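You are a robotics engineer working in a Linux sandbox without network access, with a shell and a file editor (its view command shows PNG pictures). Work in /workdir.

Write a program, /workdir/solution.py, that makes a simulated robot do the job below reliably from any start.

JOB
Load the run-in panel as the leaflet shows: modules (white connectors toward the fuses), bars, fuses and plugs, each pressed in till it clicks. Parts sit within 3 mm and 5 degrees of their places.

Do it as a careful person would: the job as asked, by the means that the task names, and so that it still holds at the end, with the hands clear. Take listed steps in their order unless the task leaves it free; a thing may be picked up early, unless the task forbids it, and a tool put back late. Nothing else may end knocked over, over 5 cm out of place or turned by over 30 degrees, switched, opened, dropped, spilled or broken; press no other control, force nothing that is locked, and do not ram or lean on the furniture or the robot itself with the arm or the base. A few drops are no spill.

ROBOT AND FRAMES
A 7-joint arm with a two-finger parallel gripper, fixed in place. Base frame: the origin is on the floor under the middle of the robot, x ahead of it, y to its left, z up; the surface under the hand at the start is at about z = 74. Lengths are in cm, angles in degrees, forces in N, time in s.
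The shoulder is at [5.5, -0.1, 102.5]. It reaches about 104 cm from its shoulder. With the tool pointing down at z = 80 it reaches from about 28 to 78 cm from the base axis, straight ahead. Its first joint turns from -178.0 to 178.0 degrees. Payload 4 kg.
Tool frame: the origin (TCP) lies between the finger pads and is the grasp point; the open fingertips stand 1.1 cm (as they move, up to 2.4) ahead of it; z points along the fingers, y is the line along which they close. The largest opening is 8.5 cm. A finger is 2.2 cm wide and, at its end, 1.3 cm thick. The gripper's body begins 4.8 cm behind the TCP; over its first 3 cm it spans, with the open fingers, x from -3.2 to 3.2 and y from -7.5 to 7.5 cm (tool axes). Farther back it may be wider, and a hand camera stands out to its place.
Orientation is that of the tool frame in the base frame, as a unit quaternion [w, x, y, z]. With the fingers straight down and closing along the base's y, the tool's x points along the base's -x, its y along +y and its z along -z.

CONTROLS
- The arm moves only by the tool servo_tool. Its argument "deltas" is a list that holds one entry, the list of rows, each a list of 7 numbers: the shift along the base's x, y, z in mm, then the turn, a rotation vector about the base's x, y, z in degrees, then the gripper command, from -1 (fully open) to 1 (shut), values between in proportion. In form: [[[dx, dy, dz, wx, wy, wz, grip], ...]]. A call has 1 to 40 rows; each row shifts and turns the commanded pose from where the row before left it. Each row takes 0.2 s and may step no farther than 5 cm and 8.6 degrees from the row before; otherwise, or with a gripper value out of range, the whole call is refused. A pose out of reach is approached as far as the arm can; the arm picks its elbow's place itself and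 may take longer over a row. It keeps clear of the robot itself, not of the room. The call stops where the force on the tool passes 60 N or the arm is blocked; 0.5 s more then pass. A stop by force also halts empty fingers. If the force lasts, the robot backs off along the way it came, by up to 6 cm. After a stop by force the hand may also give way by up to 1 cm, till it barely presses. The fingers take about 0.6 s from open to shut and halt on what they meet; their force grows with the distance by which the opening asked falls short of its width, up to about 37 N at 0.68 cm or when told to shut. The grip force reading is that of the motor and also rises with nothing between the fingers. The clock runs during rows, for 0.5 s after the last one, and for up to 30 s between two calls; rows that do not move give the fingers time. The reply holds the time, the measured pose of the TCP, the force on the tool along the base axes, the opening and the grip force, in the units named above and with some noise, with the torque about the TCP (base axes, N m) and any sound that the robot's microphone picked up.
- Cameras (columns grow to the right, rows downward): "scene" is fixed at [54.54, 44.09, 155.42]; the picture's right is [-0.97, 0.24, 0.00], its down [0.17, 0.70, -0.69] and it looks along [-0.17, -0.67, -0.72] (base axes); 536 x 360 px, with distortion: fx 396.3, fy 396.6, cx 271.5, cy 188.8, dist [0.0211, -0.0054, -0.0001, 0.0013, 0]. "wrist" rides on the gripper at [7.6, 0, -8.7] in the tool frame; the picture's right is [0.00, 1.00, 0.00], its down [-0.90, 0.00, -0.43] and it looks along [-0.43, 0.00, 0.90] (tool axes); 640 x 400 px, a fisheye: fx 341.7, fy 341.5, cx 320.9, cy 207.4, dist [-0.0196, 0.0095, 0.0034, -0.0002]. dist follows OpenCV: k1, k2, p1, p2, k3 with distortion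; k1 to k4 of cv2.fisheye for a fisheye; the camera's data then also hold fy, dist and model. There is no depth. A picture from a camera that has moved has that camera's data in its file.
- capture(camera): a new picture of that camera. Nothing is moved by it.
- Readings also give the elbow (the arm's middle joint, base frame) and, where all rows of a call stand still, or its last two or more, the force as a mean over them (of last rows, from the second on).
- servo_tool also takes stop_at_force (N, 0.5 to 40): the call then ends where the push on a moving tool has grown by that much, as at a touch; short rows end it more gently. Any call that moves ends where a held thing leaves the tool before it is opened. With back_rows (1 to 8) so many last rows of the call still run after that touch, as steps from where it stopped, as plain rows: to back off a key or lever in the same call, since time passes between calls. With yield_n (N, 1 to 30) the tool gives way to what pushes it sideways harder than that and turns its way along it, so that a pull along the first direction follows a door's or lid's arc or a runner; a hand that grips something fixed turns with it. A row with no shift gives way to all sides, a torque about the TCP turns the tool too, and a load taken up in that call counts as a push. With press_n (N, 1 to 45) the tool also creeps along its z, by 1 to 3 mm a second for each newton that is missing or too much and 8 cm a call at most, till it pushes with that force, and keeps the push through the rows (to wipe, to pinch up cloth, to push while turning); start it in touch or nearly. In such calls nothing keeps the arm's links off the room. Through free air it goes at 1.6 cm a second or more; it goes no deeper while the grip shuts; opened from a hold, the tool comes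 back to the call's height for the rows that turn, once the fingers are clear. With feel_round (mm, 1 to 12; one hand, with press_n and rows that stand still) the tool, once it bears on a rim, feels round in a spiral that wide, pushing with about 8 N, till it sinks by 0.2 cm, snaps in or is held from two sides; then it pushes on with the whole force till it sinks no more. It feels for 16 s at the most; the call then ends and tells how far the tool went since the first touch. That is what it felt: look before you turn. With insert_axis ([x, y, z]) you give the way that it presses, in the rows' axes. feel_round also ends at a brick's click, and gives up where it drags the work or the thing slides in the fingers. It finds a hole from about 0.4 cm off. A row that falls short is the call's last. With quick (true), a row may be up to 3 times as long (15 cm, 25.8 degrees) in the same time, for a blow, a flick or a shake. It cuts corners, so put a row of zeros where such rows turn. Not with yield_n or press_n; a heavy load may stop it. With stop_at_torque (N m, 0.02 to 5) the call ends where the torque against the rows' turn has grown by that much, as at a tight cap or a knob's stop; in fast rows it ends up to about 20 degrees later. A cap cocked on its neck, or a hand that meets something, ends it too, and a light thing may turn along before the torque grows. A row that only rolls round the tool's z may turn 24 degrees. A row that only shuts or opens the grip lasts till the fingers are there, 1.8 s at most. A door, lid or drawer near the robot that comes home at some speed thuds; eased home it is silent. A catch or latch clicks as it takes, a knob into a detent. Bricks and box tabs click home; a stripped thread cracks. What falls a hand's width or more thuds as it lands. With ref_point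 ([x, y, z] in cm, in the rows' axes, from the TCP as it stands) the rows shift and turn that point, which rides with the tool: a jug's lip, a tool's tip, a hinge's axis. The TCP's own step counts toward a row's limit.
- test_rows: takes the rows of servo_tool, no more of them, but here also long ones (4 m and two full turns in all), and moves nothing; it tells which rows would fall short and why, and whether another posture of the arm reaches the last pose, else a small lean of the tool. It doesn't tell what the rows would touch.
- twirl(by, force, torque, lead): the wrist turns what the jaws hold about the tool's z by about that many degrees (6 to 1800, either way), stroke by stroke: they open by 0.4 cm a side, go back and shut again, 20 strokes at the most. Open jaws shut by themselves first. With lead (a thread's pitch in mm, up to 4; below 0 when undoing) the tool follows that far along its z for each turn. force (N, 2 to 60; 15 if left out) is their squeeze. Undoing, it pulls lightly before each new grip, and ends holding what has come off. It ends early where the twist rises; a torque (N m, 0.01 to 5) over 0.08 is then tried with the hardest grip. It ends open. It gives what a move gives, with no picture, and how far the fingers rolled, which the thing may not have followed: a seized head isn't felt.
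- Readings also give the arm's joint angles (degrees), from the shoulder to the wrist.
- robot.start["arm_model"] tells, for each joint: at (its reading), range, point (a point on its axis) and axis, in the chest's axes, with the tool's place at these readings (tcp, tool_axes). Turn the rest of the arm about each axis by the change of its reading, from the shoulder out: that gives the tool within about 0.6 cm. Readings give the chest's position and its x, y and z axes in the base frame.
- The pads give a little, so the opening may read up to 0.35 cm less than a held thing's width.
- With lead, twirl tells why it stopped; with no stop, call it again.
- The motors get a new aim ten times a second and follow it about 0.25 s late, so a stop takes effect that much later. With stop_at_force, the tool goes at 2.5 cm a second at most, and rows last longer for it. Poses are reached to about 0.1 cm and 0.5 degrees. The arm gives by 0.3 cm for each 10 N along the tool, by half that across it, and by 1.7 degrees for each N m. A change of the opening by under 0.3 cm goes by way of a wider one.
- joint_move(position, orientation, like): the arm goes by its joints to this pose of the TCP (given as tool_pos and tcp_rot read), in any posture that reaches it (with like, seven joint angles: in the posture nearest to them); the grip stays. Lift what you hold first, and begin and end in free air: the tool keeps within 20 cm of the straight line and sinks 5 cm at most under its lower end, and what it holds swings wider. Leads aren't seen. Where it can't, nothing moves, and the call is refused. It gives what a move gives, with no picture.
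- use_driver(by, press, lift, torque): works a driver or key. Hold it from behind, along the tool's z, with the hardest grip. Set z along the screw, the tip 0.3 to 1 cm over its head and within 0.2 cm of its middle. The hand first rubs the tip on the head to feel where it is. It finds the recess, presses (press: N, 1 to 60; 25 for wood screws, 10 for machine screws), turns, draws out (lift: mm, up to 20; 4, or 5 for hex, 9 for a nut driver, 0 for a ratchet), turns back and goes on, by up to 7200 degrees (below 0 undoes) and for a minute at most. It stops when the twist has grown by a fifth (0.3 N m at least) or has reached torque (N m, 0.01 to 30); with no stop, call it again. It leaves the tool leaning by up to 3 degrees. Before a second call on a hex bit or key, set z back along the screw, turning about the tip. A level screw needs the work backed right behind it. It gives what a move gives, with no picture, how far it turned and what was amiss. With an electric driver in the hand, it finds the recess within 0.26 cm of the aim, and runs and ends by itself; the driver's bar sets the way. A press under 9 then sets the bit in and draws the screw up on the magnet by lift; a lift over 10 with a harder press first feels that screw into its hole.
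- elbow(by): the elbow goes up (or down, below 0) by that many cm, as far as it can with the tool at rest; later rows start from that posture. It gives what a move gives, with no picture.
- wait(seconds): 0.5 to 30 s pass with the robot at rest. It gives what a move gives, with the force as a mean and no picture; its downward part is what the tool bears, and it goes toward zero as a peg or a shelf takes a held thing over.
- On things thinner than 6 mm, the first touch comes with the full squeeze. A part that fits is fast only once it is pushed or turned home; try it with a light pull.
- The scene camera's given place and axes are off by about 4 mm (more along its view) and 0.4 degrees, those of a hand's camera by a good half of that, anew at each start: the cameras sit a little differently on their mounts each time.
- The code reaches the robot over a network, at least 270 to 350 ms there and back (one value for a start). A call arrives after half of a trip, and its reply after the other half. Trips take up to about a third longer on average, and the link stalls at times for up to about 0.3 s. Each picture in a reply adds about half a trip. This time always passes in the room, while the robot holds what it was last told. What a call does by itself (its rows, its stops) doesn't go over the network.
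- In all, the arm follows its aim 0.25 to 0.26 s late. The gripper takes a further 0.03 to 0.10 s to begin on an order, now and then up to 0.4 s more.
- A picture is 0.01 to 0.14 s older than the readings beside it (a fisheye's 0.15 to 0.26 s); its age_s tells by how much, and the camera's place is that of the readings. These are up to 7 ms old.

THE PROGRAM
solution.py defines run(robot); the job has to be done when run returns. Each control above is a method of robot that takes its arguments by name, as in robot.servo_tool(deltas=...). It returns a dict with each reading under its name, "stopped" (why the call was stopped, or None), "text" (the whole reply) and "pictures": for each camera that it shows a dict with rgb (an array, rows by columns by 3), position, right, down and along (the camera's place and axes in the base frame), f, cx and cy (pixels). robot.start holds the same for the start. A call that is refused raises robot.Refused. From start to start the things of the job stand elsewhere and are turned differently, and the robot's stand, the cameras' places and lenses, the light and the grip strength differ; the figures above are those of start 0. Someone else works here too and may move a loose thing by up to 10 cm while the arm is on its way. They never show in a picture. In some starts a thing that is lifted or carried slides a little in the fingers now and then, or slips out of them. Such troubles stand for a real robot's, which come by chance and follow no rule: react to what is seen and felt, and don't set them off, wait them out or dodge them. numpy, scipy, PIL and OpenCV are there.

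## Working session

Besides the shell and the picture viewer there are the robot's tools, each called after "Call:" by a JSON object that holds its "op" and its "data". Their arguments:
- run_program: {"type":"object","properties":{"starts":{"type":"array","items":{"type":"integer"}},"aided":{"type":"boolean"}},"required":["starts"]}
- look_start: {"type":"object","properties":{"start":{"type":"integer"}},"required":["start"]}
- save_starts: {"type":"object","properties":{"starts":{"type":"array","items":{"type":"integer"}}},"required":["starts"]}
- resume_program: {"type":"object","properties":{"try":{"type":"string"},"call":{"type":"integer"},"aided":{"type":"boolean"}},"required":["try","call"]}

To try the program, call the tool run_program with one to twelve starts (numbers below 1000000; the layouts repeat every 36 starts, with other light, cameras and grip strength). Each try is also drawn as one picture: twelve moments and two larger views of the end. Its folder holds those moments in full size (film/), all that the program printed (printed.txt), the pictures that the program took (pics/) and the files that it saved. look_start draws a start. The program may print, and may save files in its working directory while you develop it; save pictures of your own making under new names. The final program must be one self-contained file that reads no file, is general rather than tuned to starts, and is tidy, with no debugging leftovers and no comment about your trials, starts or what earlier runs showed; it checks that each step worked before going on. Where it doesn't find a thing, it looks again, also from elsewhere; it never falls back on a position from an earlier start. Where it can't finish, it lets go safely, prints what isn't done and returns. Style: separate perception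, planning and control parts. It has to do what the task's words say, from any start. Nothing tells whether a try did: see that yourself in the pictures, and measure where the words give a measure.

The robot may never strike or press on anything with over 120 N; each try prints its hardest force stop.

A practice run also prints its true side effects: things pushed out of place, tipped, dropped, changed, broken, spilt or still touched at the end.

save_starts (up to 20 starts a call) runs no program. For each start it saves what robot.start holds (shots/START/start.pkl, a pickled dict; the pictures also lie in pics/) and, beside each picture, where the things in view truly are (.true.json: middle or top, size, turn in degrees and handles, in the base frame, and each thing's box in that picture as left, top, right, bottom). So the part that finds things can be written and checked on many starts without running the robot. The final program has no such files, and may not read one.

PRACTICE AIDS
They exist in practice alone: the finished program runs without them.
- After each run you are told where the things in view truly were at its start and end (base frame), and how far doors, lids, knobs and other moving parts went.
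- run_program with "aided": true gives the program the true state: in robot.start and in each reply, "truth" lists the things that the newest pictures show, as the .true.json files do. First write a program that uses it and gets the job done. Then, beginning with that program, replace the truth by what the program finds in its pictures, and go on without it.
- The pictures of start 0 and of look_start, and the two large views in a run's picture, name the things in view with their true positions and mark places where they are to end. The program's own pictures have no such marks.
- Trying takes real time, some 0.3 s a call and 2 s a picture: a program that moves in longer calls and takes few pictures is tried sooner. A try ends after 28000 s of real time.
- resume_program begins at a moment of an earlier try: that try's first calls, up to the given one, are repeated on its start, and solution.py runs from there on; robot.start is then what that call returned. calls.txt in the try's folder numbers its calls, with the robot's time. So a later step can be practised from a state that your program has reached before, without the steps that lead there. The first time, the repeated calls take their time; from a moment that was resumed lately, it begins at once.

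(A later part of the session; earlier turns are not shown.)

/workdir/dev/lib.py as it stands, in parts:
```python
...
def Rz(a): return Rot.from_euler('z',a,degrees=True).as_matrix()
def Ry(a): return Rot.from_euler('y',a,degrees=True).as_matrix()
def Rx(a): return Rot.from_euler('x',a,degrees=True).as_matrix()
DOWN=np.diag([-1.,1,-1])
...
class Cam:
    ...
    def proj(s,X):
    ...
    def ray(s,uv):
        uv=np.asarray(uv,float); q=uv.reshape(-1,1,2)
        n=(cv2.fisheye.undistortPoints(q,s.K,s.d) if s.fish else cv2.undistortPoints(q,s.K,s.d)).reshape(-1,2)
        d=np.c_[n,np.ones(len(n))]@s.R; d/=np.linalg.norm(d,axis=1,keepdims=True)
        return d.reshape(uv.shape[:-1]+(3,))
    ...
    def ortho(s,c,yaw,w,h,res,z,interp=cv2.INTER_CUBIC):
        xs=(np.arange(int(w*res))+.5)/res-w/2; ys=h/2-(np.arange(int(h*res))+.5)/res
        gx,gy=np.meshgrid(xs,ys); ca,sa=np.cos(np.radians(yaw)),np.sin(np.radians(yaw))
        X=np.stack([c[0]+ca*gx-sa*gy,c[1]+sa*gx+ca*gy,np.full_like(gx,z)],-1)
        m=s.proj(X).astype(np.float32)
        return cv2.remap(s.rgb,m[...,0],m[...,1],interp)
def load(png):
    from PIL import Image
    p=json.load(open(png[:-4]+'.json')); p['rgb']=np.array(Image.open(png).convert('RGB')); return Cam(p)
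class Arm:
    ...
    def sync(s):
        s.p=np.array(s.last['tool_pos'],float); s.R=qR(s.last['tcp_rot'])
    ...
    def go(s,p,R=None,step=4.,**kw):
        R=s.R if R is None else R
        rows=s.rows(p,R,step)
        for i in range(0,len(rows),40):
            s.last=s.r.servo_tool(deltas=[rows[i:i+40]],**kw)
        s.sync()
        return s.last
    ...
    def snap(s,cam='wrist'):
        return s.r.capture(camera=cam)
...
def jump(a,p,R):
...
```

View /workdir/v/a.png

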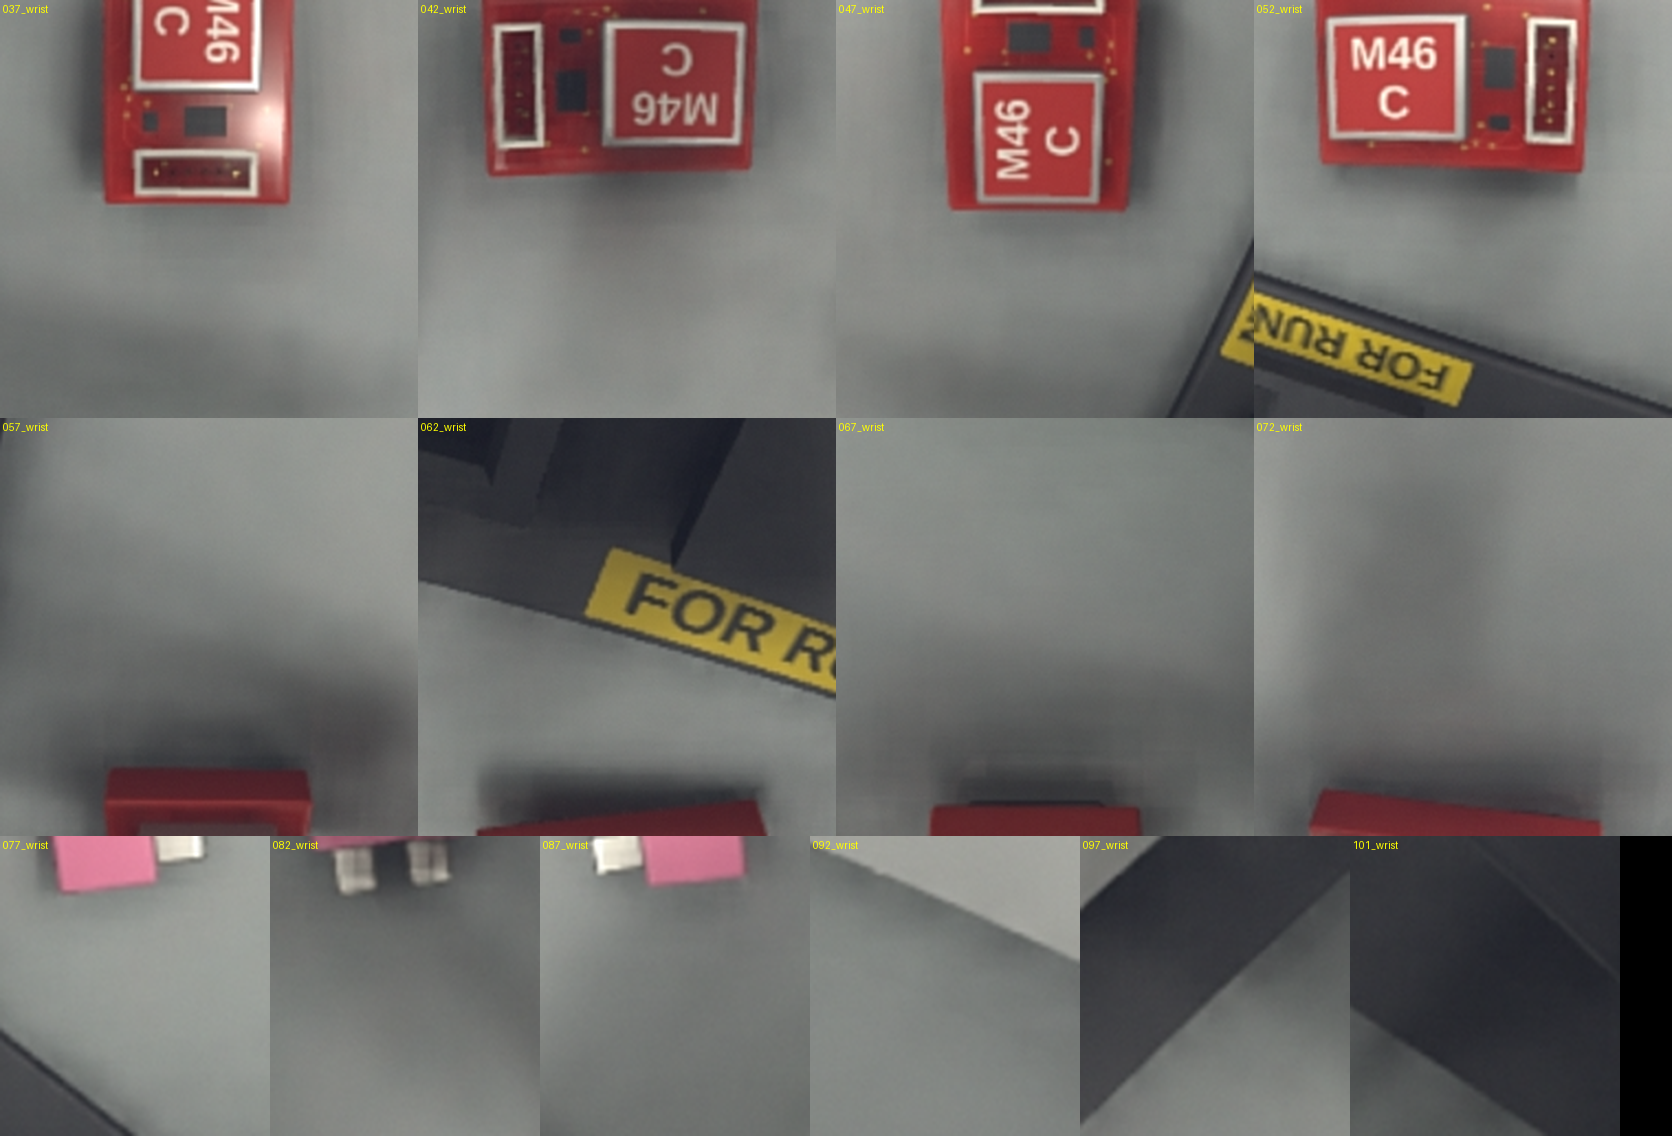

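View /workdir/v/b.png

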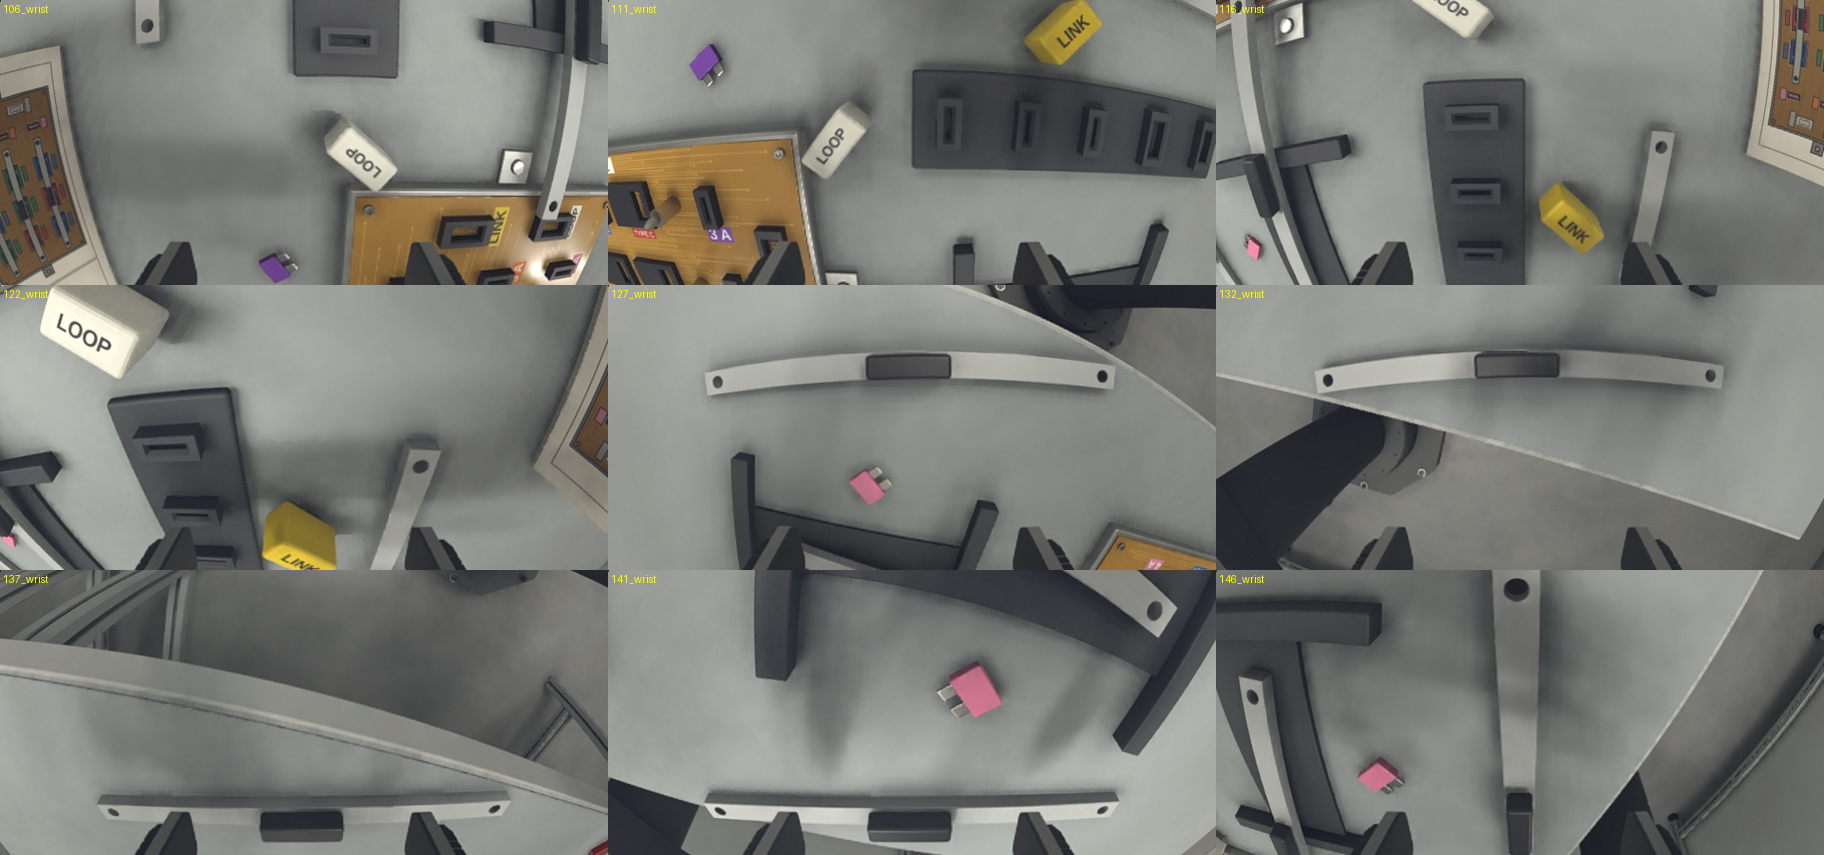

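```bash
cd /workdir; cat >> dev/lib.py <<'EOF'
def gaze(c,P,size=6.,n=400):
    P=np.asarray(P,float); z=P-c.p; D=np.linalg.norm(z); z/=D
    x=np.cross(z,[0,0,1.]) if abs(z[2])<.97 else np.cross(z,c.R[1]); x/=np.linalg.norm(x); y=np.cross(z,x)
    g=(np.arange(n)+.5)/n*size-size/2
    X=P+g[None,:,None]*x+g[:,None,None]*y; m=c.proj(X).astype(np.float32)
    def pr(Q):
        d=np.asarray(Q)-c.p; k=D/(d@z); return np.stack([(d@x)*k,(d@y)*k],-1)/size*n+n/2-.5
    return cv2.remap(c.rgb,m[...,0],m[...,1],cv2.INTER_CUBIC),pr
def tile(ims,cols,out):
    h=max(i.shape[0] for i in ims); w=max(i.shape[1] for i in ims)
    c=np.zeros((h*((len(ims)+cols-1)//cols),w*cols,3),np.uint8)
    for k,i in enumerate(ims): c[k//cols*h:k//cols*h+i.shape[0],k%cols*w:k%cols*w+i.shape[1]]=i
    cv2.imwrite(out,c[...,::-1])
EOF
python3 - <<'EOF'
import sys,glob; sys.path.insert(0,'dev')
from lib import *
P='runs/004_start0/pics/%03d_wrist.png'
ims=[gaze(load(P%i),[47.5,-4.7,74.8],6,360)[0] for i in (37,42,57,62,67)]
ims+=[gaze(load(P%i),[2.5,-54.1,74.3],3.6,360)[0] for i in (77,82,92,97,101)]
ims+=[gaze(load(P%i),[23,-68.9,75.5],6,360)[0] for i in (111,116,122,164,168)]
tile(ims,5,'v/a.png')
c=load('runs/003_start0/pics/002_wrist.png')
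im=c.ortho([32.8,-36.8],-135,38,24,40,75.2)
for x in range(-18,19,2):
    cv2.line(im,(760+x*40,0),(760+x*40,960),(0,255,255),1); cv2.putText(im,str(x),(762+x*40,12),0,.45,(255,0,0),1)
for y in range(-10,11,2):
    cv2.line(im,(0,480-y*40),(1520,480-y*40),(0,255,255),1); cv2.putText(im,str(y),(2,478-y*40),0,.45,(255,0,0),1)
cv2.imwrite('v/b.png',im[...,::-1])
EOF
```

```text
(no output)
```

View /workdir/v/a.png

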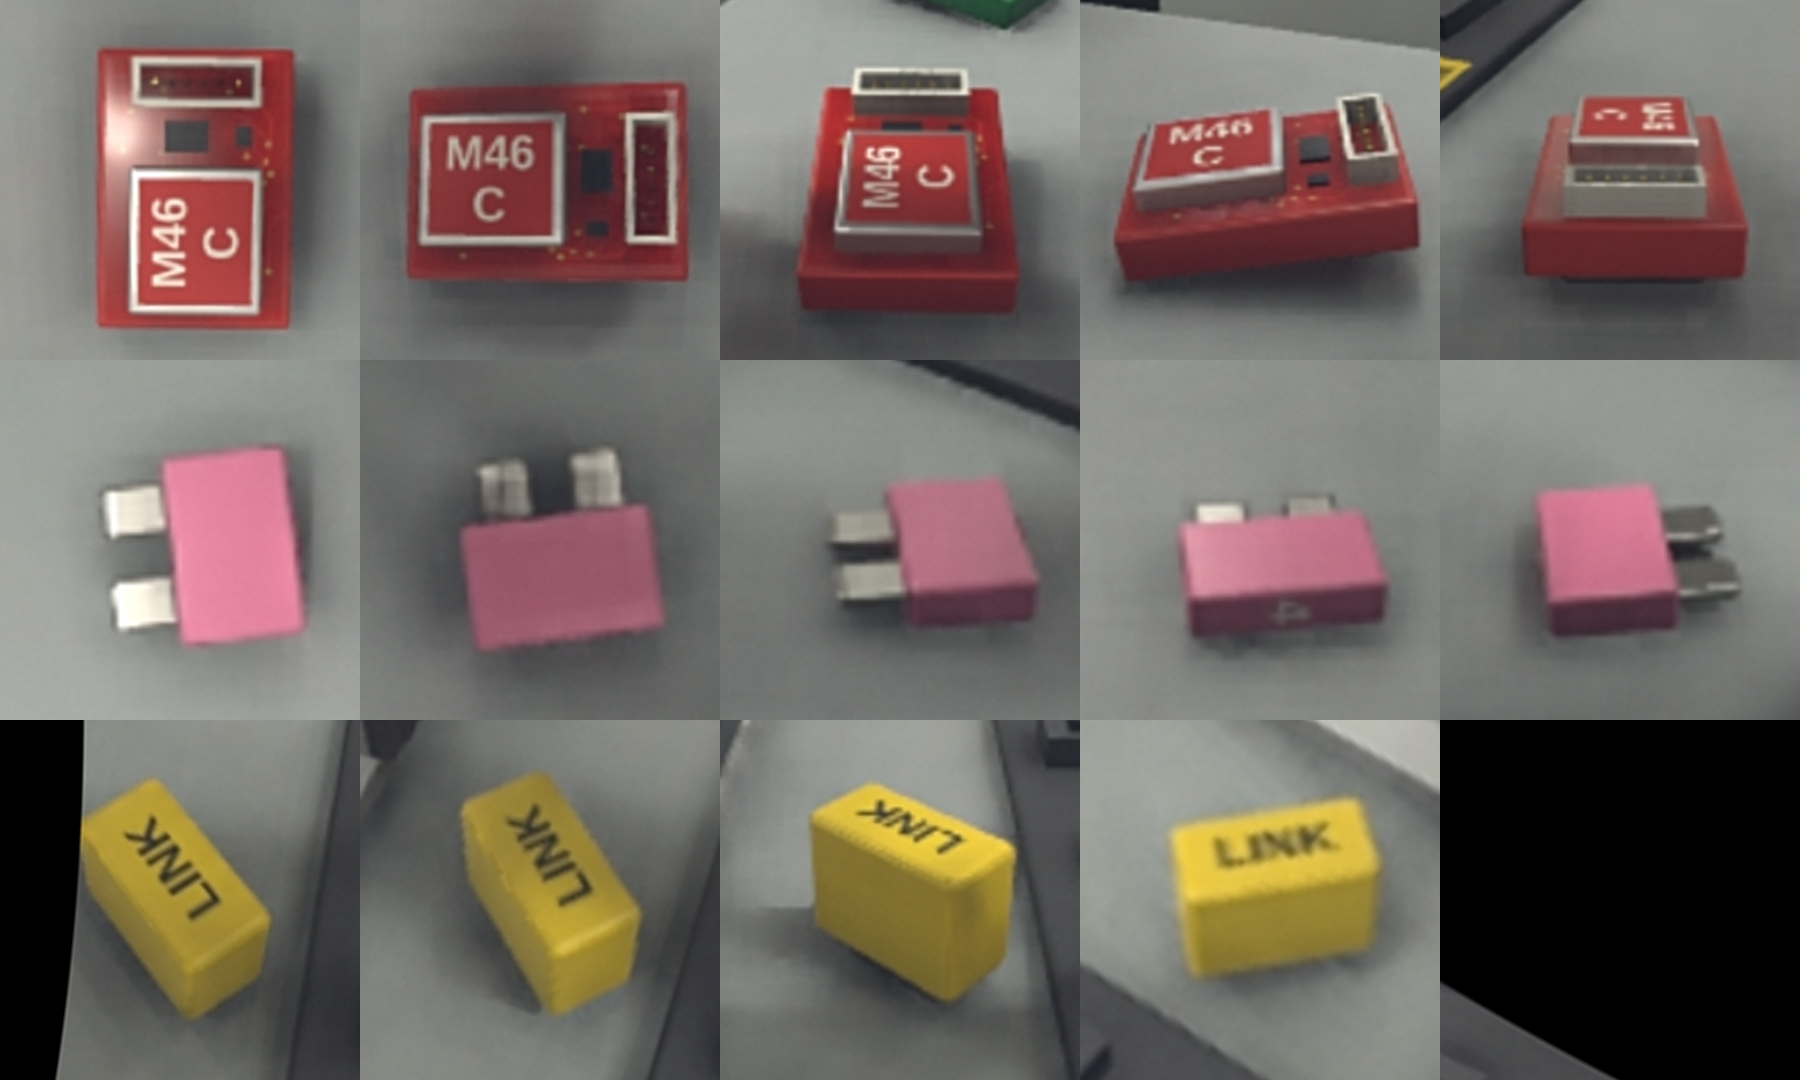

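View /workdir/v/b.png

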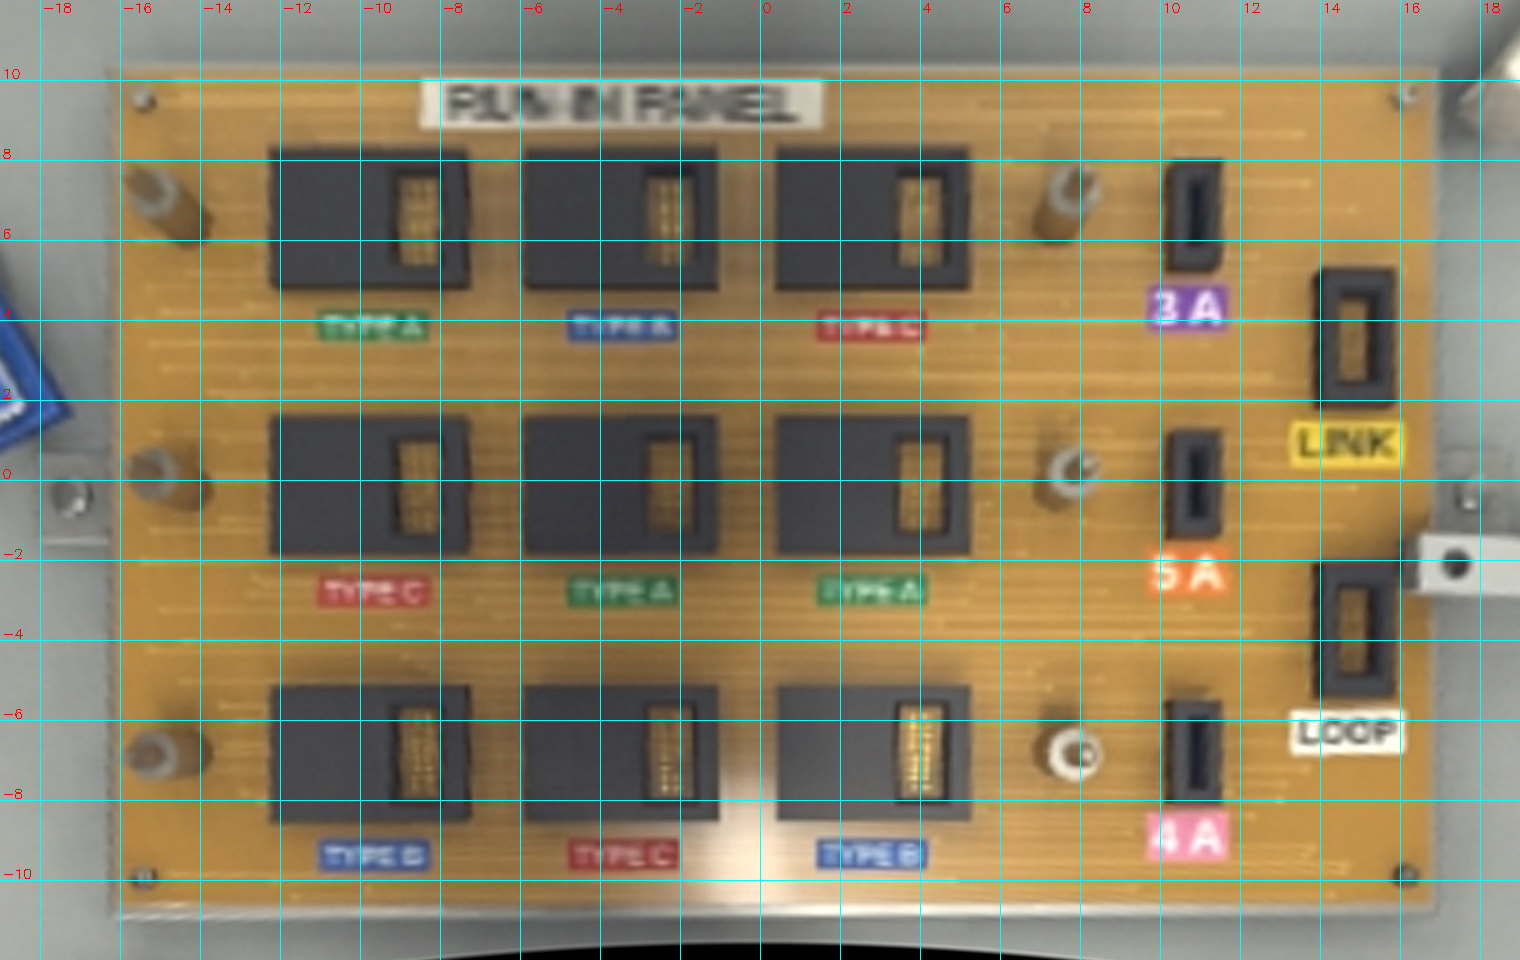

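```bash
cd /workdir; cat > dev/metro.py <<'EOF'
from lib import *
from scipy.optimize import least_squares
from scipy.ndimage import map_coordinates
def box(x0,x1,y0,y1,z0,z1): return [[x0,y0,z0],[x1,y1,z1]]
def pocket(x0,x1,y0,y1,z0,z1,a0,a1,b0,b1):
    return [box(x0,a0,y0,y1,z0,z1),box(a1,x1,y0,y1,z0,z1),box(a0,a1,y0,b0,z0,z1),box(a0,a1,b1,y1,z0,z1)]
def cast(B,o,d):
    with np.errstate(divide='ignore',invalid='ignore'):
        t=(B[None]-o)/d[:,None,None,:]
    near=t.min(2); far=t.max(2).min(2); ax=near.argmax(2); near=near.max(2)
    near[(near>far)|(near<0)]=np.inf; k=near.argmin(1); i=np.arange(len(d))
    return near[i,k],k,ax[i,k]
def edge_index(B,step):
    idx=[];fr=[];tan=[]
    for k,b in enumerate(B):
        for ax in range(3):
            L=b[1,ax]-b[0,ax]
            if L<.25: continue
            n=max(1,int(L/step)); f=(np.arange(n)+.5)/n; f=(.1+f*(L-.2))/L
            for u in (0,1):
                for v in (0,1):
                    F=np.zeros((n,3)); F[:,ax]=f; F[:,(ax+1)%3]=u; F[:,(ax+2)%3]=v
                    idx+=[k]*n; fr.append(F); tan+=[np.eye(3)[ax]]*n
    return np.array(idx),np.vstack(fr),np.array(tan)
def pts(B,idx,fr): return B[idx,0]+(B[idx,1]-B[idx,0])*fr
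import copy
CAMT=np.array([7.6,0,-8.7])
def adj(c,h):
    c=copy.copy(c); c.p=c.p+c.R.T@h[:3]; c.R=Rot.from_rotvec(h[3:6],degrees=True).as_matrix().T@c.R
    if len(h)>6:
        c.K=c.K.copy(); c.K[0,0]*=1+h[6]/100; c.K[1,1]*=1+h[6]/100
    return c
def local(c,pose):
    R=Rot.from_rotvec(pose[3:],degrees=True).as_matrix(); c=copy.copy(c); c.p=R.T@(c.p-pose[:3]); c.R=c.R@R; return c
def measure(c,B,idx,fr,tan,r,ymax=250,thr=4):
    P=pts(B,idx,fr); uv=c.proj(P); t=c.proj(P+tan*.01)-uv; L=np.linalg.norm(t,axis=1); t/=L[:,None]+1e-12; n=t[:,::-1]*[1,-1]
    ok=(uv[:,0]>8)&(uv[:,0]<632)&(uv[:,1]>8)&((uv[:,1]<ymax)|((abs(uv[:,0]-320)<85)&(uv[:,1]<330)))&(L>.02)
    k=np.nonzero(ok)[0]
    if not len(k): return k,uv[k],n[k],np.zeros(0),np.zeros(0)
    d=P[k]-c.p; D=np.linalg.norm(d,axis=1); tt,_,_=cast(B,c.p,d/D[:,None]); k=k[tt>D-.02]
    S=[]
    for s in (-1,1):
        d=c.ray(uv[k]+s*.7*n[k]); tt,kk,ax=cast(B,c.p,d); plane=np.where(np.isfinite(tt),(c.p+d*np.where(np.isfinite(tt),tt,0)[:,None])[np.arange(len(k)),ax],1e3); S.append(plane+ax*1000*np.isfinite(tt))
    k=k[abs(S[0]-S[1])>1e-4]
    s=np.arange(-r-1,r+1.01,.25)
    img=c.rgb.astype(np.float32); pr=0
    for o in (-1,0,1):
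        q=(uv[k][:,None]+s[None,:,None]*n[k][:,None]+o*t[k][:,None]).astype(np.float32)
        pr=pr+cv2.remap(img,q[...,0],q[...,1],cv2.INTER_CUBIC)/3
    g=(pr[:,6:]-pr[:,:-6])/1.5; s=s[3:-3]; m=np.linalg.norm(g,axis=2)
    pk=(m[:,1:-1]>=m[:,2:])&(m[:,1:-1]>m[:,:-2]); sc=pk*m[:,1:-1]*np.exp(-.5*(s[1:-1]/(r*.6))**2)
    j=sc.argmax(1)+1; i=np.arange(len(k)); a,b,e=m[i,j-1],m[i,j],m[i,j+1]
    off=s[j]+.25*.5*(a-e)/(a-2*b+e-1e-9); good=(sc.max(1)>thr)
    sg=np.sign(g[i,j].sum(1))
    return k[good],(uv[k]+off[:,None]*n[k])[good],n[k][good],np.minimum(b[good],25)/25,sg[good]
def fit(model,par,free,cams,pose,hand,fit_hand=True,ranges=(6,4,2.5,1.5,1.5),step=.5,fit_pose=True,verbose=True):
    par=dict(par); pose=np.array(pose,float); hand=np.array(hand,float); bias=0.
    idx,fr,tan=edge_index(np.array(model(par)),step)
    for r in ranges:
        B=np.array(model(par)); M=[measure(local(adj(c,hand),pose),B,idx,fr,tan,r) for c in cams]
        x0=np.r_[pose,hand,bias,[par[k] for k in free]]; nh=len(hand)
        def res(x,split=False):
            p=dict(par); p.update(zip(free,x[7+nh:])); B=np.array(model(p)); o=[]
            for c,(k,uv,n,w,sg) in zip(cams,M):
                o.append((((local(adj(c,x[6:6+nh]),x[:6]).proj(pts(B,idx[k],fr[k]))-uv)*n).sum(1)+x[6+nh]*sg)*w)
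            if split: return o
            pw=np.r_[np.full(6,.01 if fit_pose else 1e3),np.full(nh,.01 if fit_hand else 1e3),1,np.full(len(free),2.)]
            return np.r_[np.concatenate(o),(x-x0)*pw]
        x=least_squares(res,x0,loss='cauchy',f_scale=r/6,max_nfev=12,x_scale='jac').x
        pose,hand,bias=x[:6],x[6:6+nh],x[6+nh]; par.update(zip(free,x[7+nh:]))
    if verbose:
        print('pose',pose.round(3),'hand',hand.round(3),'bias',round(bias,3)); print({k:round(float(par[k]),3) for k in free})
        print([(len(o),round(float(np.median(abs(o))*1.48),2)) for o in res(x,True) if len(o)])
    return par,pose,hand
def overlay(c,B,pose,hand,size,n=400,centre=(0,0,0)):
    c=adj(c,hand); R=Rot.from_rotvec(pose[3:],degrees=True).as_matrix(); B=np.array(B)
    im,pr=gaze(c,pose[:3]+R@np.array(centre),size,n); idx,fr,tan=edge_index(B,size/n*7); P=pts(B,idx,fr); o=local(c,pose).p
    d=P-o; D=np.linalg.norm(d,axis=1); tt,_,_=cast(B,o,d/D[:,None]); q=pr(P[tt>D-.02]@R.T+pose[:3]).round().astype(int)
    q=q[(q>=0).all(1)&(q<n).all(1)]; im[q[:,1],q[:,0]]=(0,255,255); return im
EOF
cat > dev/m_panel.py <<'EOF'
import sys; sys.path.insert(0,'/workdir/dev')
from metro import *
def model(p):
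    class P: pass
    P.__dict__  
    g=type('g',(),p); B=[]
    for j in (-1,0,1):
        y=j*g.py
        for i in (-1,0,1):
            x=i*g.px
            B+=pocket(x-g.sx,x+g.sx,y-g.sy,y+g.sy,0,g.sz,x+g.a0,x+g.a1,y-g.b,y+g.b)
            B.append(box(x+g.l0,x+g.l1,y+g.l2,y+g.l3,0,.005))
        B+=pocket(g.fx-g.fa,g.fx+g.fa,y-g.fb,y+g.fb,0,g.fz,g.fx-g.fc,g.fx+g.fc,y-g.fd,y+g.fd)
        B.append(box(g.m0,g.m1,y+g.m2,y+g.m3,0,.005))
    for j in (-1,1):
        y=j*g.gy
        B+=pocket(g.gx-g.ga,g.gx+g.ga,y-g.gb,y+g.gb,0,g.gz,g.gx-g.gc,g.gx+g.gc,y-g.gd,y+g.gd)
        B.append(box(g.n0,g.n1,y+g.n2,y+g.n3,0,.005))
    B.append(box(g.t0,g.t1,g.t2,g.t3,0,.005))
    B.append(box(g.e0,g.e1,g.e2,g.e3,-.16,0))
    return B
par=dict(px=6.25,py=6.65,sx=2.4,sy=1.7,sz=.55,a0=.65,a1=1.85,b=1.2,l0=-1.3,l1=1.45,l2=-3.05,l3=-2.3,fx=14.15,fa=.65,fb=1.3,fz=.7,fc=.2,fd=.85,
 m0=13.1,m1=15.1,m2=-2.85,m3=-1.7,gx=18.1,gy=3.6,ga=1.,gb=1.7,gz=.6,gc=.45,gd=1.1,n0=16.6,n1=19.5,n2=-3.2,n3=-2.1,t0=-5,t1=5,t2=8.9,t3=10.1,e0=-12.6,e1=20.1,e2=-10.4,e3=10.4)
if __name__=='__main__':
    cams=[load(f'runs/003_start0/pics/{i:03d}_wrist.png') for i in (2,32,34,36,39,41,43)]+[load(f'runs/004_start0/pics/{i:03d}_wrist.png') for i in (177,182,186)]
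    c=np.array([32.8,-36.8,0])+Rz(-135)@[-3.45,-.15,75.]
    par,pose,hand=fit(model,par,[],cams,[*c,0,0,-135],np.zeros(6),ranges=(10,8,5),step=1.)
    par,pose,hand=fit(model,par,list(par),cams,pose,hand,ranges=(4,3,2,1.5),step=.8)
    pickle.dump((par,pose,hand),open('dev/panel.pkl','wb'))
    tile([overlay(cams[k],model(par),pose,hand,14,800,ce) for k,ce in ((1,(14,-3,0)),(8,(-7,2,0)))],2,'v/a.png')
EOF
time python3 dev/m_panel.py
```

```text
pose [  35.248  -34.129   82.047   -0.2     -0.325 -135.019] hand [ 0.282  2.96  -6.154 -0.052 -0.2   -0.043] bias 0.333
{}
[(806, 0.84), (566, 1.02), (523, 1.65), (604, 0.9), (531, 1.35), (493, 0.93), (411, 1.42), (486, 0.92), (679, 1.06), (613, 1.08)]
pose [ 3.52280e+01 -3.41330e+01  7.70500e+01  1.62000e-01 -2.40000e-02
 -1.35006e+02] hand [ 0.225  0.817 -1.527  0.026 -0.104  0.017] bias 0.022
{'px': 6.194, 'py': 6.59, 'sx': 2.395, 'sy': 1.7, 'sz': 0.549, 'a0': 0.657, 'a1': 1.761, 'b': 1.136, 'l0': -1.386, 'l1': 1.389, 'l2': -2.936, 'l3': -2.309, 'fx': 14.101, 'fa': 0.597, 'fb': 1.294, 'fz': 0.76, 'fc': 0.263, 'fd': 0.916, 'm0': 13.093, 'm1': 15.085, 'm2': -2.695, 'm3': -1.677, 'gx': 18.09, 'gy': 3.591, 'ga': 0.895, 'gb': 1.699, 'gz': 0.673, 'gc': 0.457, 'gd': 1.048, 'n0': 20.197, 'n1': 19.52, 'n2': -2.938, 'n3': -1.92, 't0': -4.987, 't1': 5.009, 't2': 8.976, 't3': 10.197, 'e0': -12.56, 'e1': 20.172, 'e2': -10.371, 'e3': 10.366}
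[(874, 0.32), (586, 0.37), (562, 0.25), (653, 0.35), (572, 0.3), (511, 0.35), (442, 0.35), (532, 0.36), (713, 0.32), (641, 0.37)]
real	0m24.975s
user	0m28.195s
sys	0m0.585s
```

View /workdir/v/a.png

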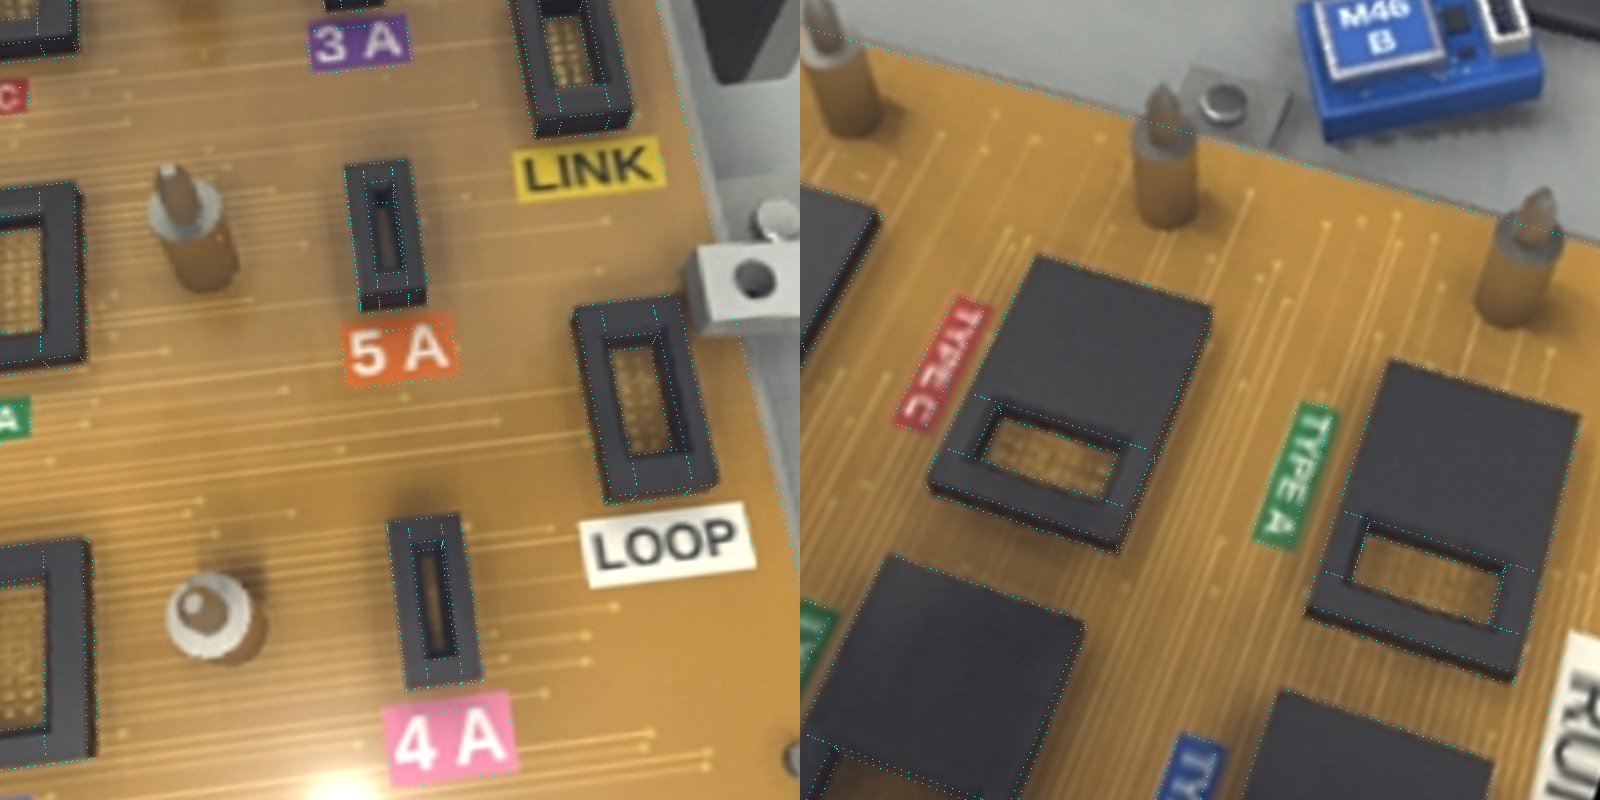

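```bash
cd /workdir; cat > dev/m_parts.py <<'EOF'
import sys; sys.path.insert(0,'/workdir/dev')
from metro import *
import m_panel
np.set_printoptions(suppress=True)
P='runs/004_start0/pics/%03d_wrist.png'
def mod(p):
    g=type('g',(),p)
    return [box(-g.x,g.x,-g.y,g.y,0,g.h),box(g.c0,g.c1,-g.cy,g.cy,g.h,g.cz),box(g.c0+g.r,g.c1-g.r,-g.cy+g.r2,g.cy-g.r2,g.cz,g.cz+.003)]+pocket(g.w0,g.w1,-g.wy,g.wy,g.h,g.wz,g.w0+g.t,g.w1-g.t,-g.wy+g.t,g.wy-g.t)+[box(g.k0,g.k1,g.k2,g.k3,g.h,g.h+.08)]
par=dict(x=2.3,y=1.6,h=.85,c0=-2.0,c1=.25,cy=1.05,cz=1.15,r=.12,r2=.12,w0=1.3,w1=2.05,wy=1.03,wz=1.3,t=.1,k0=.55,k1=1.05,k2=-.2,k3=.5)
cams=[load(P%i) for i in (37,42,47,52,57,62,67,72)]
rv=lambda R:Rot.from_matrix(R).as_rotvec(degrees=True)
pose=[47.5,-4.7,74.35,*rv(Rz(65)@Ry(-8))]
par,pose,hand=fit(mod,par,[],cams,pose,[.2,.1,0,0,-.1,0],ranges=(8,5,4),step=.25)
par,pose,hand=fit(mod,par,list(par),cams,pose,hand,ranges=(3,2,1.5,1.5),step=.25)
print(Rot.from_rotvec(pose[3:],degrees=True).as_euler('ZYX',degrees=True))
ims=[overlay(cams[k],mod(par),pose,hand,5.5,400,(0,0,.5)) for k in (1,4,5,6)]
def fuse(p):
    g=type('g',(),p)
    return [box(-g.x,g.x,-g.y,g.y,0,g.h),box(-g.t,g.t,g.a,g.b,-g.l,0),box(-g.t,g.t,-g.b,-g.a,-g.l,0)]
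par=dict(x=.26,y=.95,h=1.25,t=.06,a=.22,b=.72,l=.62)
cams=[load(P%i) for i in (77,82,87,92,97,101)]
best=None
for yaw in (-84,96):
    R=Rz(yaw)@Ry(90); pose=[*(np.array([2.5,-54.1,74.27])-R[:,2]*.3),*rv(R)]
    r=fit(fuse,par,[],cams,pose,hand,False,ranges=(8,5,4),step=.15)
    r=fit(fuse,par,list(par),cams,r[1],hand,False,ranges=(3,2,1.5),step=.15)
    ims+=[overlay(cams[k],fuse(r[0]),r[1],hand,3,400,(0,0,.3)) for k in (0,3)]
tile(ims,4,'v/a.png')
par,pose,_=pickle.load(open('dev/panel.pkl','rb')); par['n0']=16.7; pose[2]=75.2
cams=[load(f'runs/003_start0/pics/{i:03d}_wrist.png') for i in (2,32,34,36,39,41,43)]+[load(P%i) for i in (177,182,186)]
par,pose,h2=fit(m_panel.model,par,[],cams,pose,hand,False,ranges=(5,3,2),step=1.)
pickle.dump((par,pose,hand),open('dev/panel.pkl','wb'))
EOF
time python3 dev/m_parts.py
```

```text
pose [47.496 -4.708 74.74   3.461 -6.258 64.249] hand [ 0.277  0.35  -0.433  0.388 -0.337  0.129] bias -0.137
{}
[(235, 0.89), (239, 0.49), (258, 0.47), (238, 0.56), (228, 1.45), (254, 0.96), (224, 1.18), (265, 1.04)]
pose [47.474 -4.709 74.846  4.925 -7.153 64.341] hand [ 0.285  0.471 -0.67   0.43  -0.362  0.066] bias -0.314
{'x': 2.323, 'y': 1.607, 'h': 0.88, 'c0': -1.952, 'c1': 0.321, 'cy': 1.029, 'cz': 1.33, 'r': 0.111, 'r2': 0.108, 'w0': 1.371, 'w1': 2.109, 'wy': 1.008, 'wz': 1.369, 't': 0.087, 'k0': 0.608, 'k1': 1.148, 'k2': -0.224, 'k3': 0.512}
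[(230, 0.72), (238, 0.27), (254, 0.51), (248, 0.36), (216, 0.51), (226, 0.41), (213, 0.42), (250, 0.4)]
[64.43264055 -8.22767946  0.3354273 ]
pose [  2.437 -53.801  74.436  67.39   71.552 -61.542] hand [ 0.304  0.469 -0.671  0.43  -0.362  0.066] bias 0.119
{}
[(81, 0.6), (70, 0.8), (81, 0.5), (89, 1.54), (67, 0.88), (79, 0.87)]
pose [  2.438 -53.804  74.397  66.668  71.981 -62.697] hand [ 0.302  0.458 -0.67   0.43  -0.362  0.066] bias 0.045
{'x': 0.192, 'y': 0.966, 'h': 1.26, 't': 0.001, 'a': 0.254, 'b': 0.722, 'l': 0.656}
[(105, 0.25), (84, 0.38), (92, 0.25), (68, 0.46), (65, 0.51), (84, 0.38)]
pose [  2.51  -54.415  74.264 -69.23   61.994  75.282] hand [ 0.314  0.471 -0.67   0.43  -0.362  0.066] bias -0.236
{}
[(56, 0.45), (30, 0.64), (47, 0.51), (66, 0.98), (90, 1.26), (51, 0.9)]
pose [  2.523 -54.472  74.312 -69.623  61.235  75.586] hand [ 0.308  0.471 -0.67   0.43  -0.362  0.066] bias 0.046
{'x': 0.206, 'y': 0.944, 'h': 1.326, 't': 0.054, 'a': 0.234, 'b': 0.707, 'l': 0.591}
[(42, 0.34), (26, 0.3), (54, 0.29), (39, 0.19), (70, 0.3), (46, 0.27)]
pose [  35.246  -34.134   80.073    0.553    1.217 -135.167] hand [ 0.334  2.421 -4.589  0.43  -0.362  0.066] bias 0.341
{}
[(748, 0.89), (421, 0.82), (400, 0.8), (505, 0.83), (419, 0.89), (439, 0.79), (346, 0.6), (442, 0.69), (576, 0.84), (507, 0.64)]
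real	0m17.141s
user	0m24.196s
sys	0m0.328s
```

View /workdir/v/a.png

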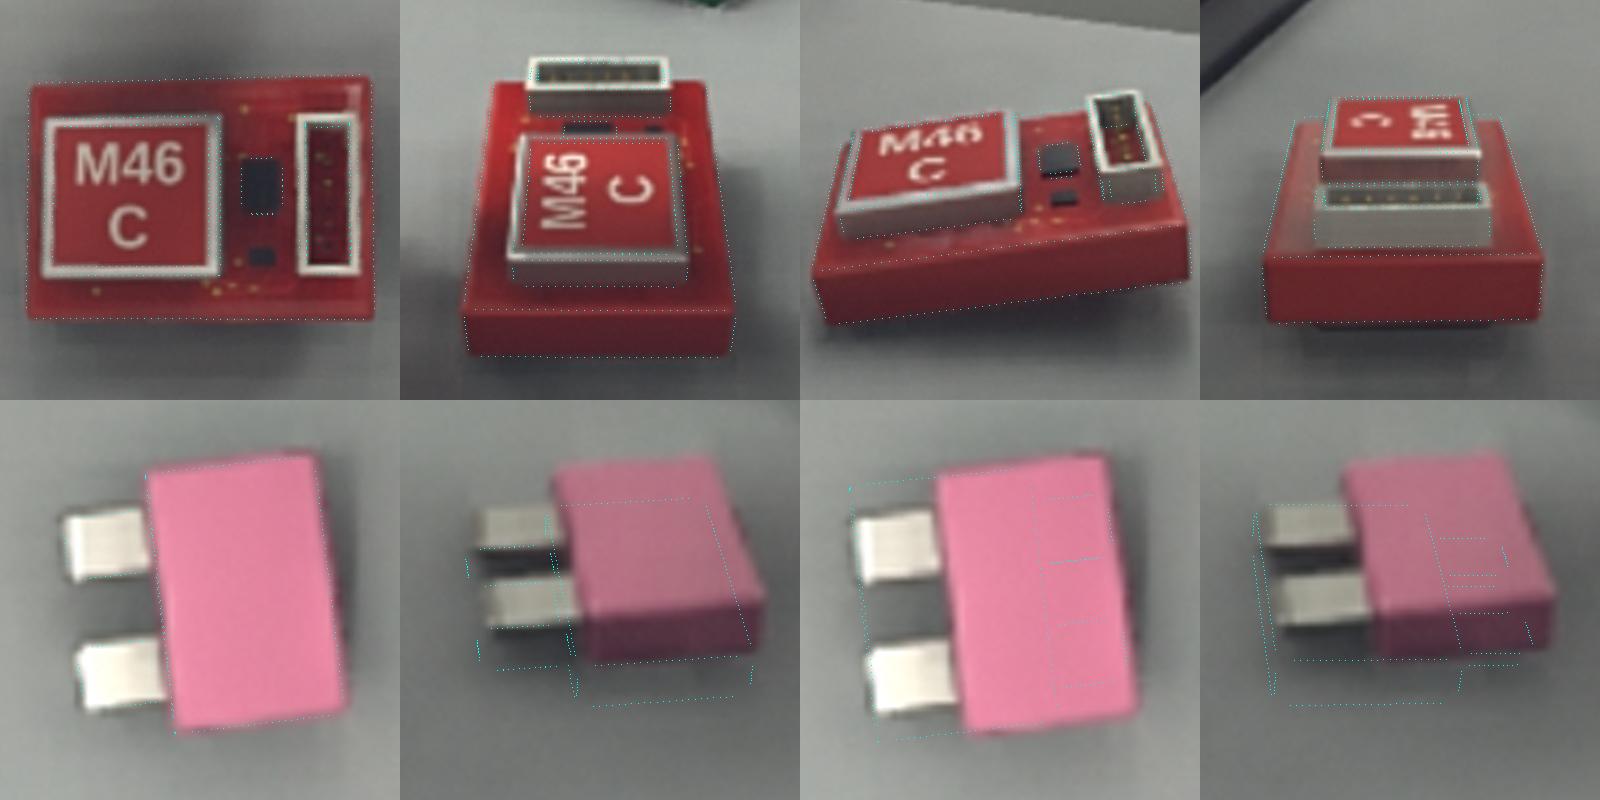

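```bash
cd /workdir; python3 - <<'EOF'
s=open('dev/metro.py').read()
s=s.replace("""            return np.r_[np.concatenate(o),(x-x0)*pw]
        x=least_squares(res,x0,loss='cauchy',f_scale=r/6,max_nfev=12,x_scale='jac').x""","""            o=np.concatenate(o); f=r/6
            return np.r_[np.sign(o)*f*np.sqrt(np.log1p((o/f)**2)),(x-x0)*pw]
        x=least_squares(res,x0,max_nfev=12,x_scale='jac').x""")
open('dev/metro.py','w').write(s)
EOF
cat >> dev/lib.py <<'EOF'
def grip_for(gap): return float(np.clip(1-gap/4.26,-1,1))
def ext(gap): return 1.1+np.sqrt(5.7**2-(gap/2-.5)**2)-4.3
def brief(r):
    extra=[l for l in r['text'].split('\n') if not l.startswith(('t:','tool_pos','tcp_rot','contact_f','torque','finger_','joint','elbow','chest'))]
    return f"t={r['t']} p={r['tool_pos']} F={r['contact_force']} T={r['torque']} gap={r['finger_gap']} gf={r['finger_force']} {r['stopped']} {extra}"
EOF
cat > solution.py <<'EOF'
import sys,os; sys.path.insert(0,'/workdir/dev')
from lib import *
import time
def run(robot):
    a=Arm(robot); log=open('log.txt','w')
    def L(*x): print(*x,file=log,flush=True)
    C=np.array([35.228,-34.133,75.]); RP=Rz(-135)
    k=0
    for yaw in (0,70,140,210,280):
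        for pitch,roll,D in ((0,0,24),(-25,0,22),(30,0,22),(10,25*(-1)**k,22)):
            R=Rz(yaw)@Ry(pitch)@Rx(roll)@DOWN
            d=R@np.array([-np.sin(np.radians(15)),0,np.cos(np.radians(15))])
            p=C+RP@[3,0,0]-d*D-R@np.array([7.6,0,-8.7])
            if jump(a,p,R):
                r=a.snap(); L('cal',a.p,a.last['tcp_rot'],a.last['joint angles'],r['pictures']['wrist']['position'],r.keys() if k==0 else '')
        k+=1
    a.go([a.p[0],a.p[1],92])
    RM=Rz(64.4)@Ry(-8.2); M=np.array([47.48,-4.7,74.33])
    R=RM@DOWN; p=M+RM@[1.0,0,.15+ext(3.2)]
    a.hand(grip_for(4.6))
    jump(a,p+[0,0,8],R); a.go(p+[0,0,1]); a.go(p,R,step=.5); L('at',brief(a.last)); a.snap()
    a.hand(1); L('grip',brief(a.last)); a.snap()
    a.go(p+[0,0,8]); L('lift',brief(a.last)); a.snap()
    R=RP@DOWN; S=C+RP@[0,-6.6,.55]; p=S+RP@[1.0,0,.15+ext(3.2)]
    jump(a,p+[0,0,6],R); a.go(p+[0,0,1.2],R); a.go(p+[0,0,1.2],R); L('above',p,brief(a.last)); a.snap()
    for i in range(22):
        r=robot.servo_tool(deltas=[[[0,0,-1,0,0,0,1],[0,0,0,0,0,0,1],[0,0,0,0,0,0,1]]]); a.last=r; L(i,brief(r))
        if r['contact_force'][2]>42 or r['contact_force'][2]<-42: break
    a.sync(); a.snap(); a.hand(grip_for(4.2)); L(brief(a.last)); a.go(a.p+[0,0,4]); r=a.snap(); L([t for t in r['truth'] if 'module' in t['name']])
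EOF
(top -b -d 20 -n 6 > /tmp/top.txt &)
```

```text
(no output)
```

Call:
{"op": "run_program", "data": {"starts": [0], "aided": true}}

```text
start 0: the program ran to its end; ended at 186 s after 80 calls; force stops 0; side effects: none; picture: runs/005_start0/film.png
truly, at the start (base frame, cm): plug-in module middle [63.5, 1.7, 74.8], turned 66.0 degrees; plug-in module middle [53.4, 4.5, 74.8], turned 122.0 degrees; plug-in module middle [61.7, -39.7, 74.8], turned -64.0 degrees; plug-in module middle [68.7, -3.4, 74.8], turned -151.0 degrees; plug-in module middle [33.6, -14.1, 74.8], turned 80.0 degrees; plug-in module middle [49.5, -24.6, 74.8], turned -17.0 degrees; plug-in module middle [47.5, -4.7, 74.8], turned 65.0 degrees; plug-in module middle [21.5, -25.6, 74.8], turned 9.0 degrees; plug-in module middle [73.4, -25.2, 74.8], turned -37.0 degrees; hold-down bar middle [11.6, -54.2, 76.2], turned -137.0 degrees; hold-down bar middle [-2.5, -49.0, 75.0], turned 62.0 degrees; hold-down bar middle [21.3, -77.3, 75.0], turned -136.0 degrees; fuse middle [35.2, -55.0, 74.3], turned -14.0 degrees; fuse middle [41.0, -59.3, 74.3], turned 115.0 degrees; fuse middle [2.5, -54.1, 74.3], turned -84.0 degrees; supply link middle [23.0, -68.9, 75.5], turned -178.0 degrees
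truly, at the end (base frame, cm): plug-in module middle [63.5, 1.7, 74.8], turned 66.0 degrees; plug-in module middle [53.4, 4.5, 74.8], turned 122.0 degrees; plug-in module middle [61.7, -39.7, 74.8], turned -64.0 degrees; plug-in module middle [68.7, -3.4, 74.8], turned -151.0 degrees; plug-in module middle [33.6, -14.1, 74.8], turned 80.0 degrees; plug-in module middle [49.5, -24.6, 74.8], turned -17.0 degrees; plug-in module middle [30.5, -29.4, 76.5], turned -135.0 degrees; plug-in module middle [21.5, -25.6, 74.8], turned 9.0 degrees; plug-in module middle [73.4, -25.2, 74.8], turned -37.0 degrees; hold-down bar middle [11.6, -54.2, 76.2], turned -137.0 degrees; hold-down bar middle [-2.5, -49.0, 75.0], turned 62.0 degrees; hold-down bar middle [21.3, -77.3, 75.0], turned -136.0 degrees; fuse middle [35.2, -55.0, 74.3], turned -14.0 degrees; fuse middle [41.0, -59.3, 74.3], turned 115.0 degrees; fuse middle [2.5, -54.1, 74.3], turned -84.0 degrees; supply link middle [23.0, -68.9, 75.5], turned -178.0 degrees
```

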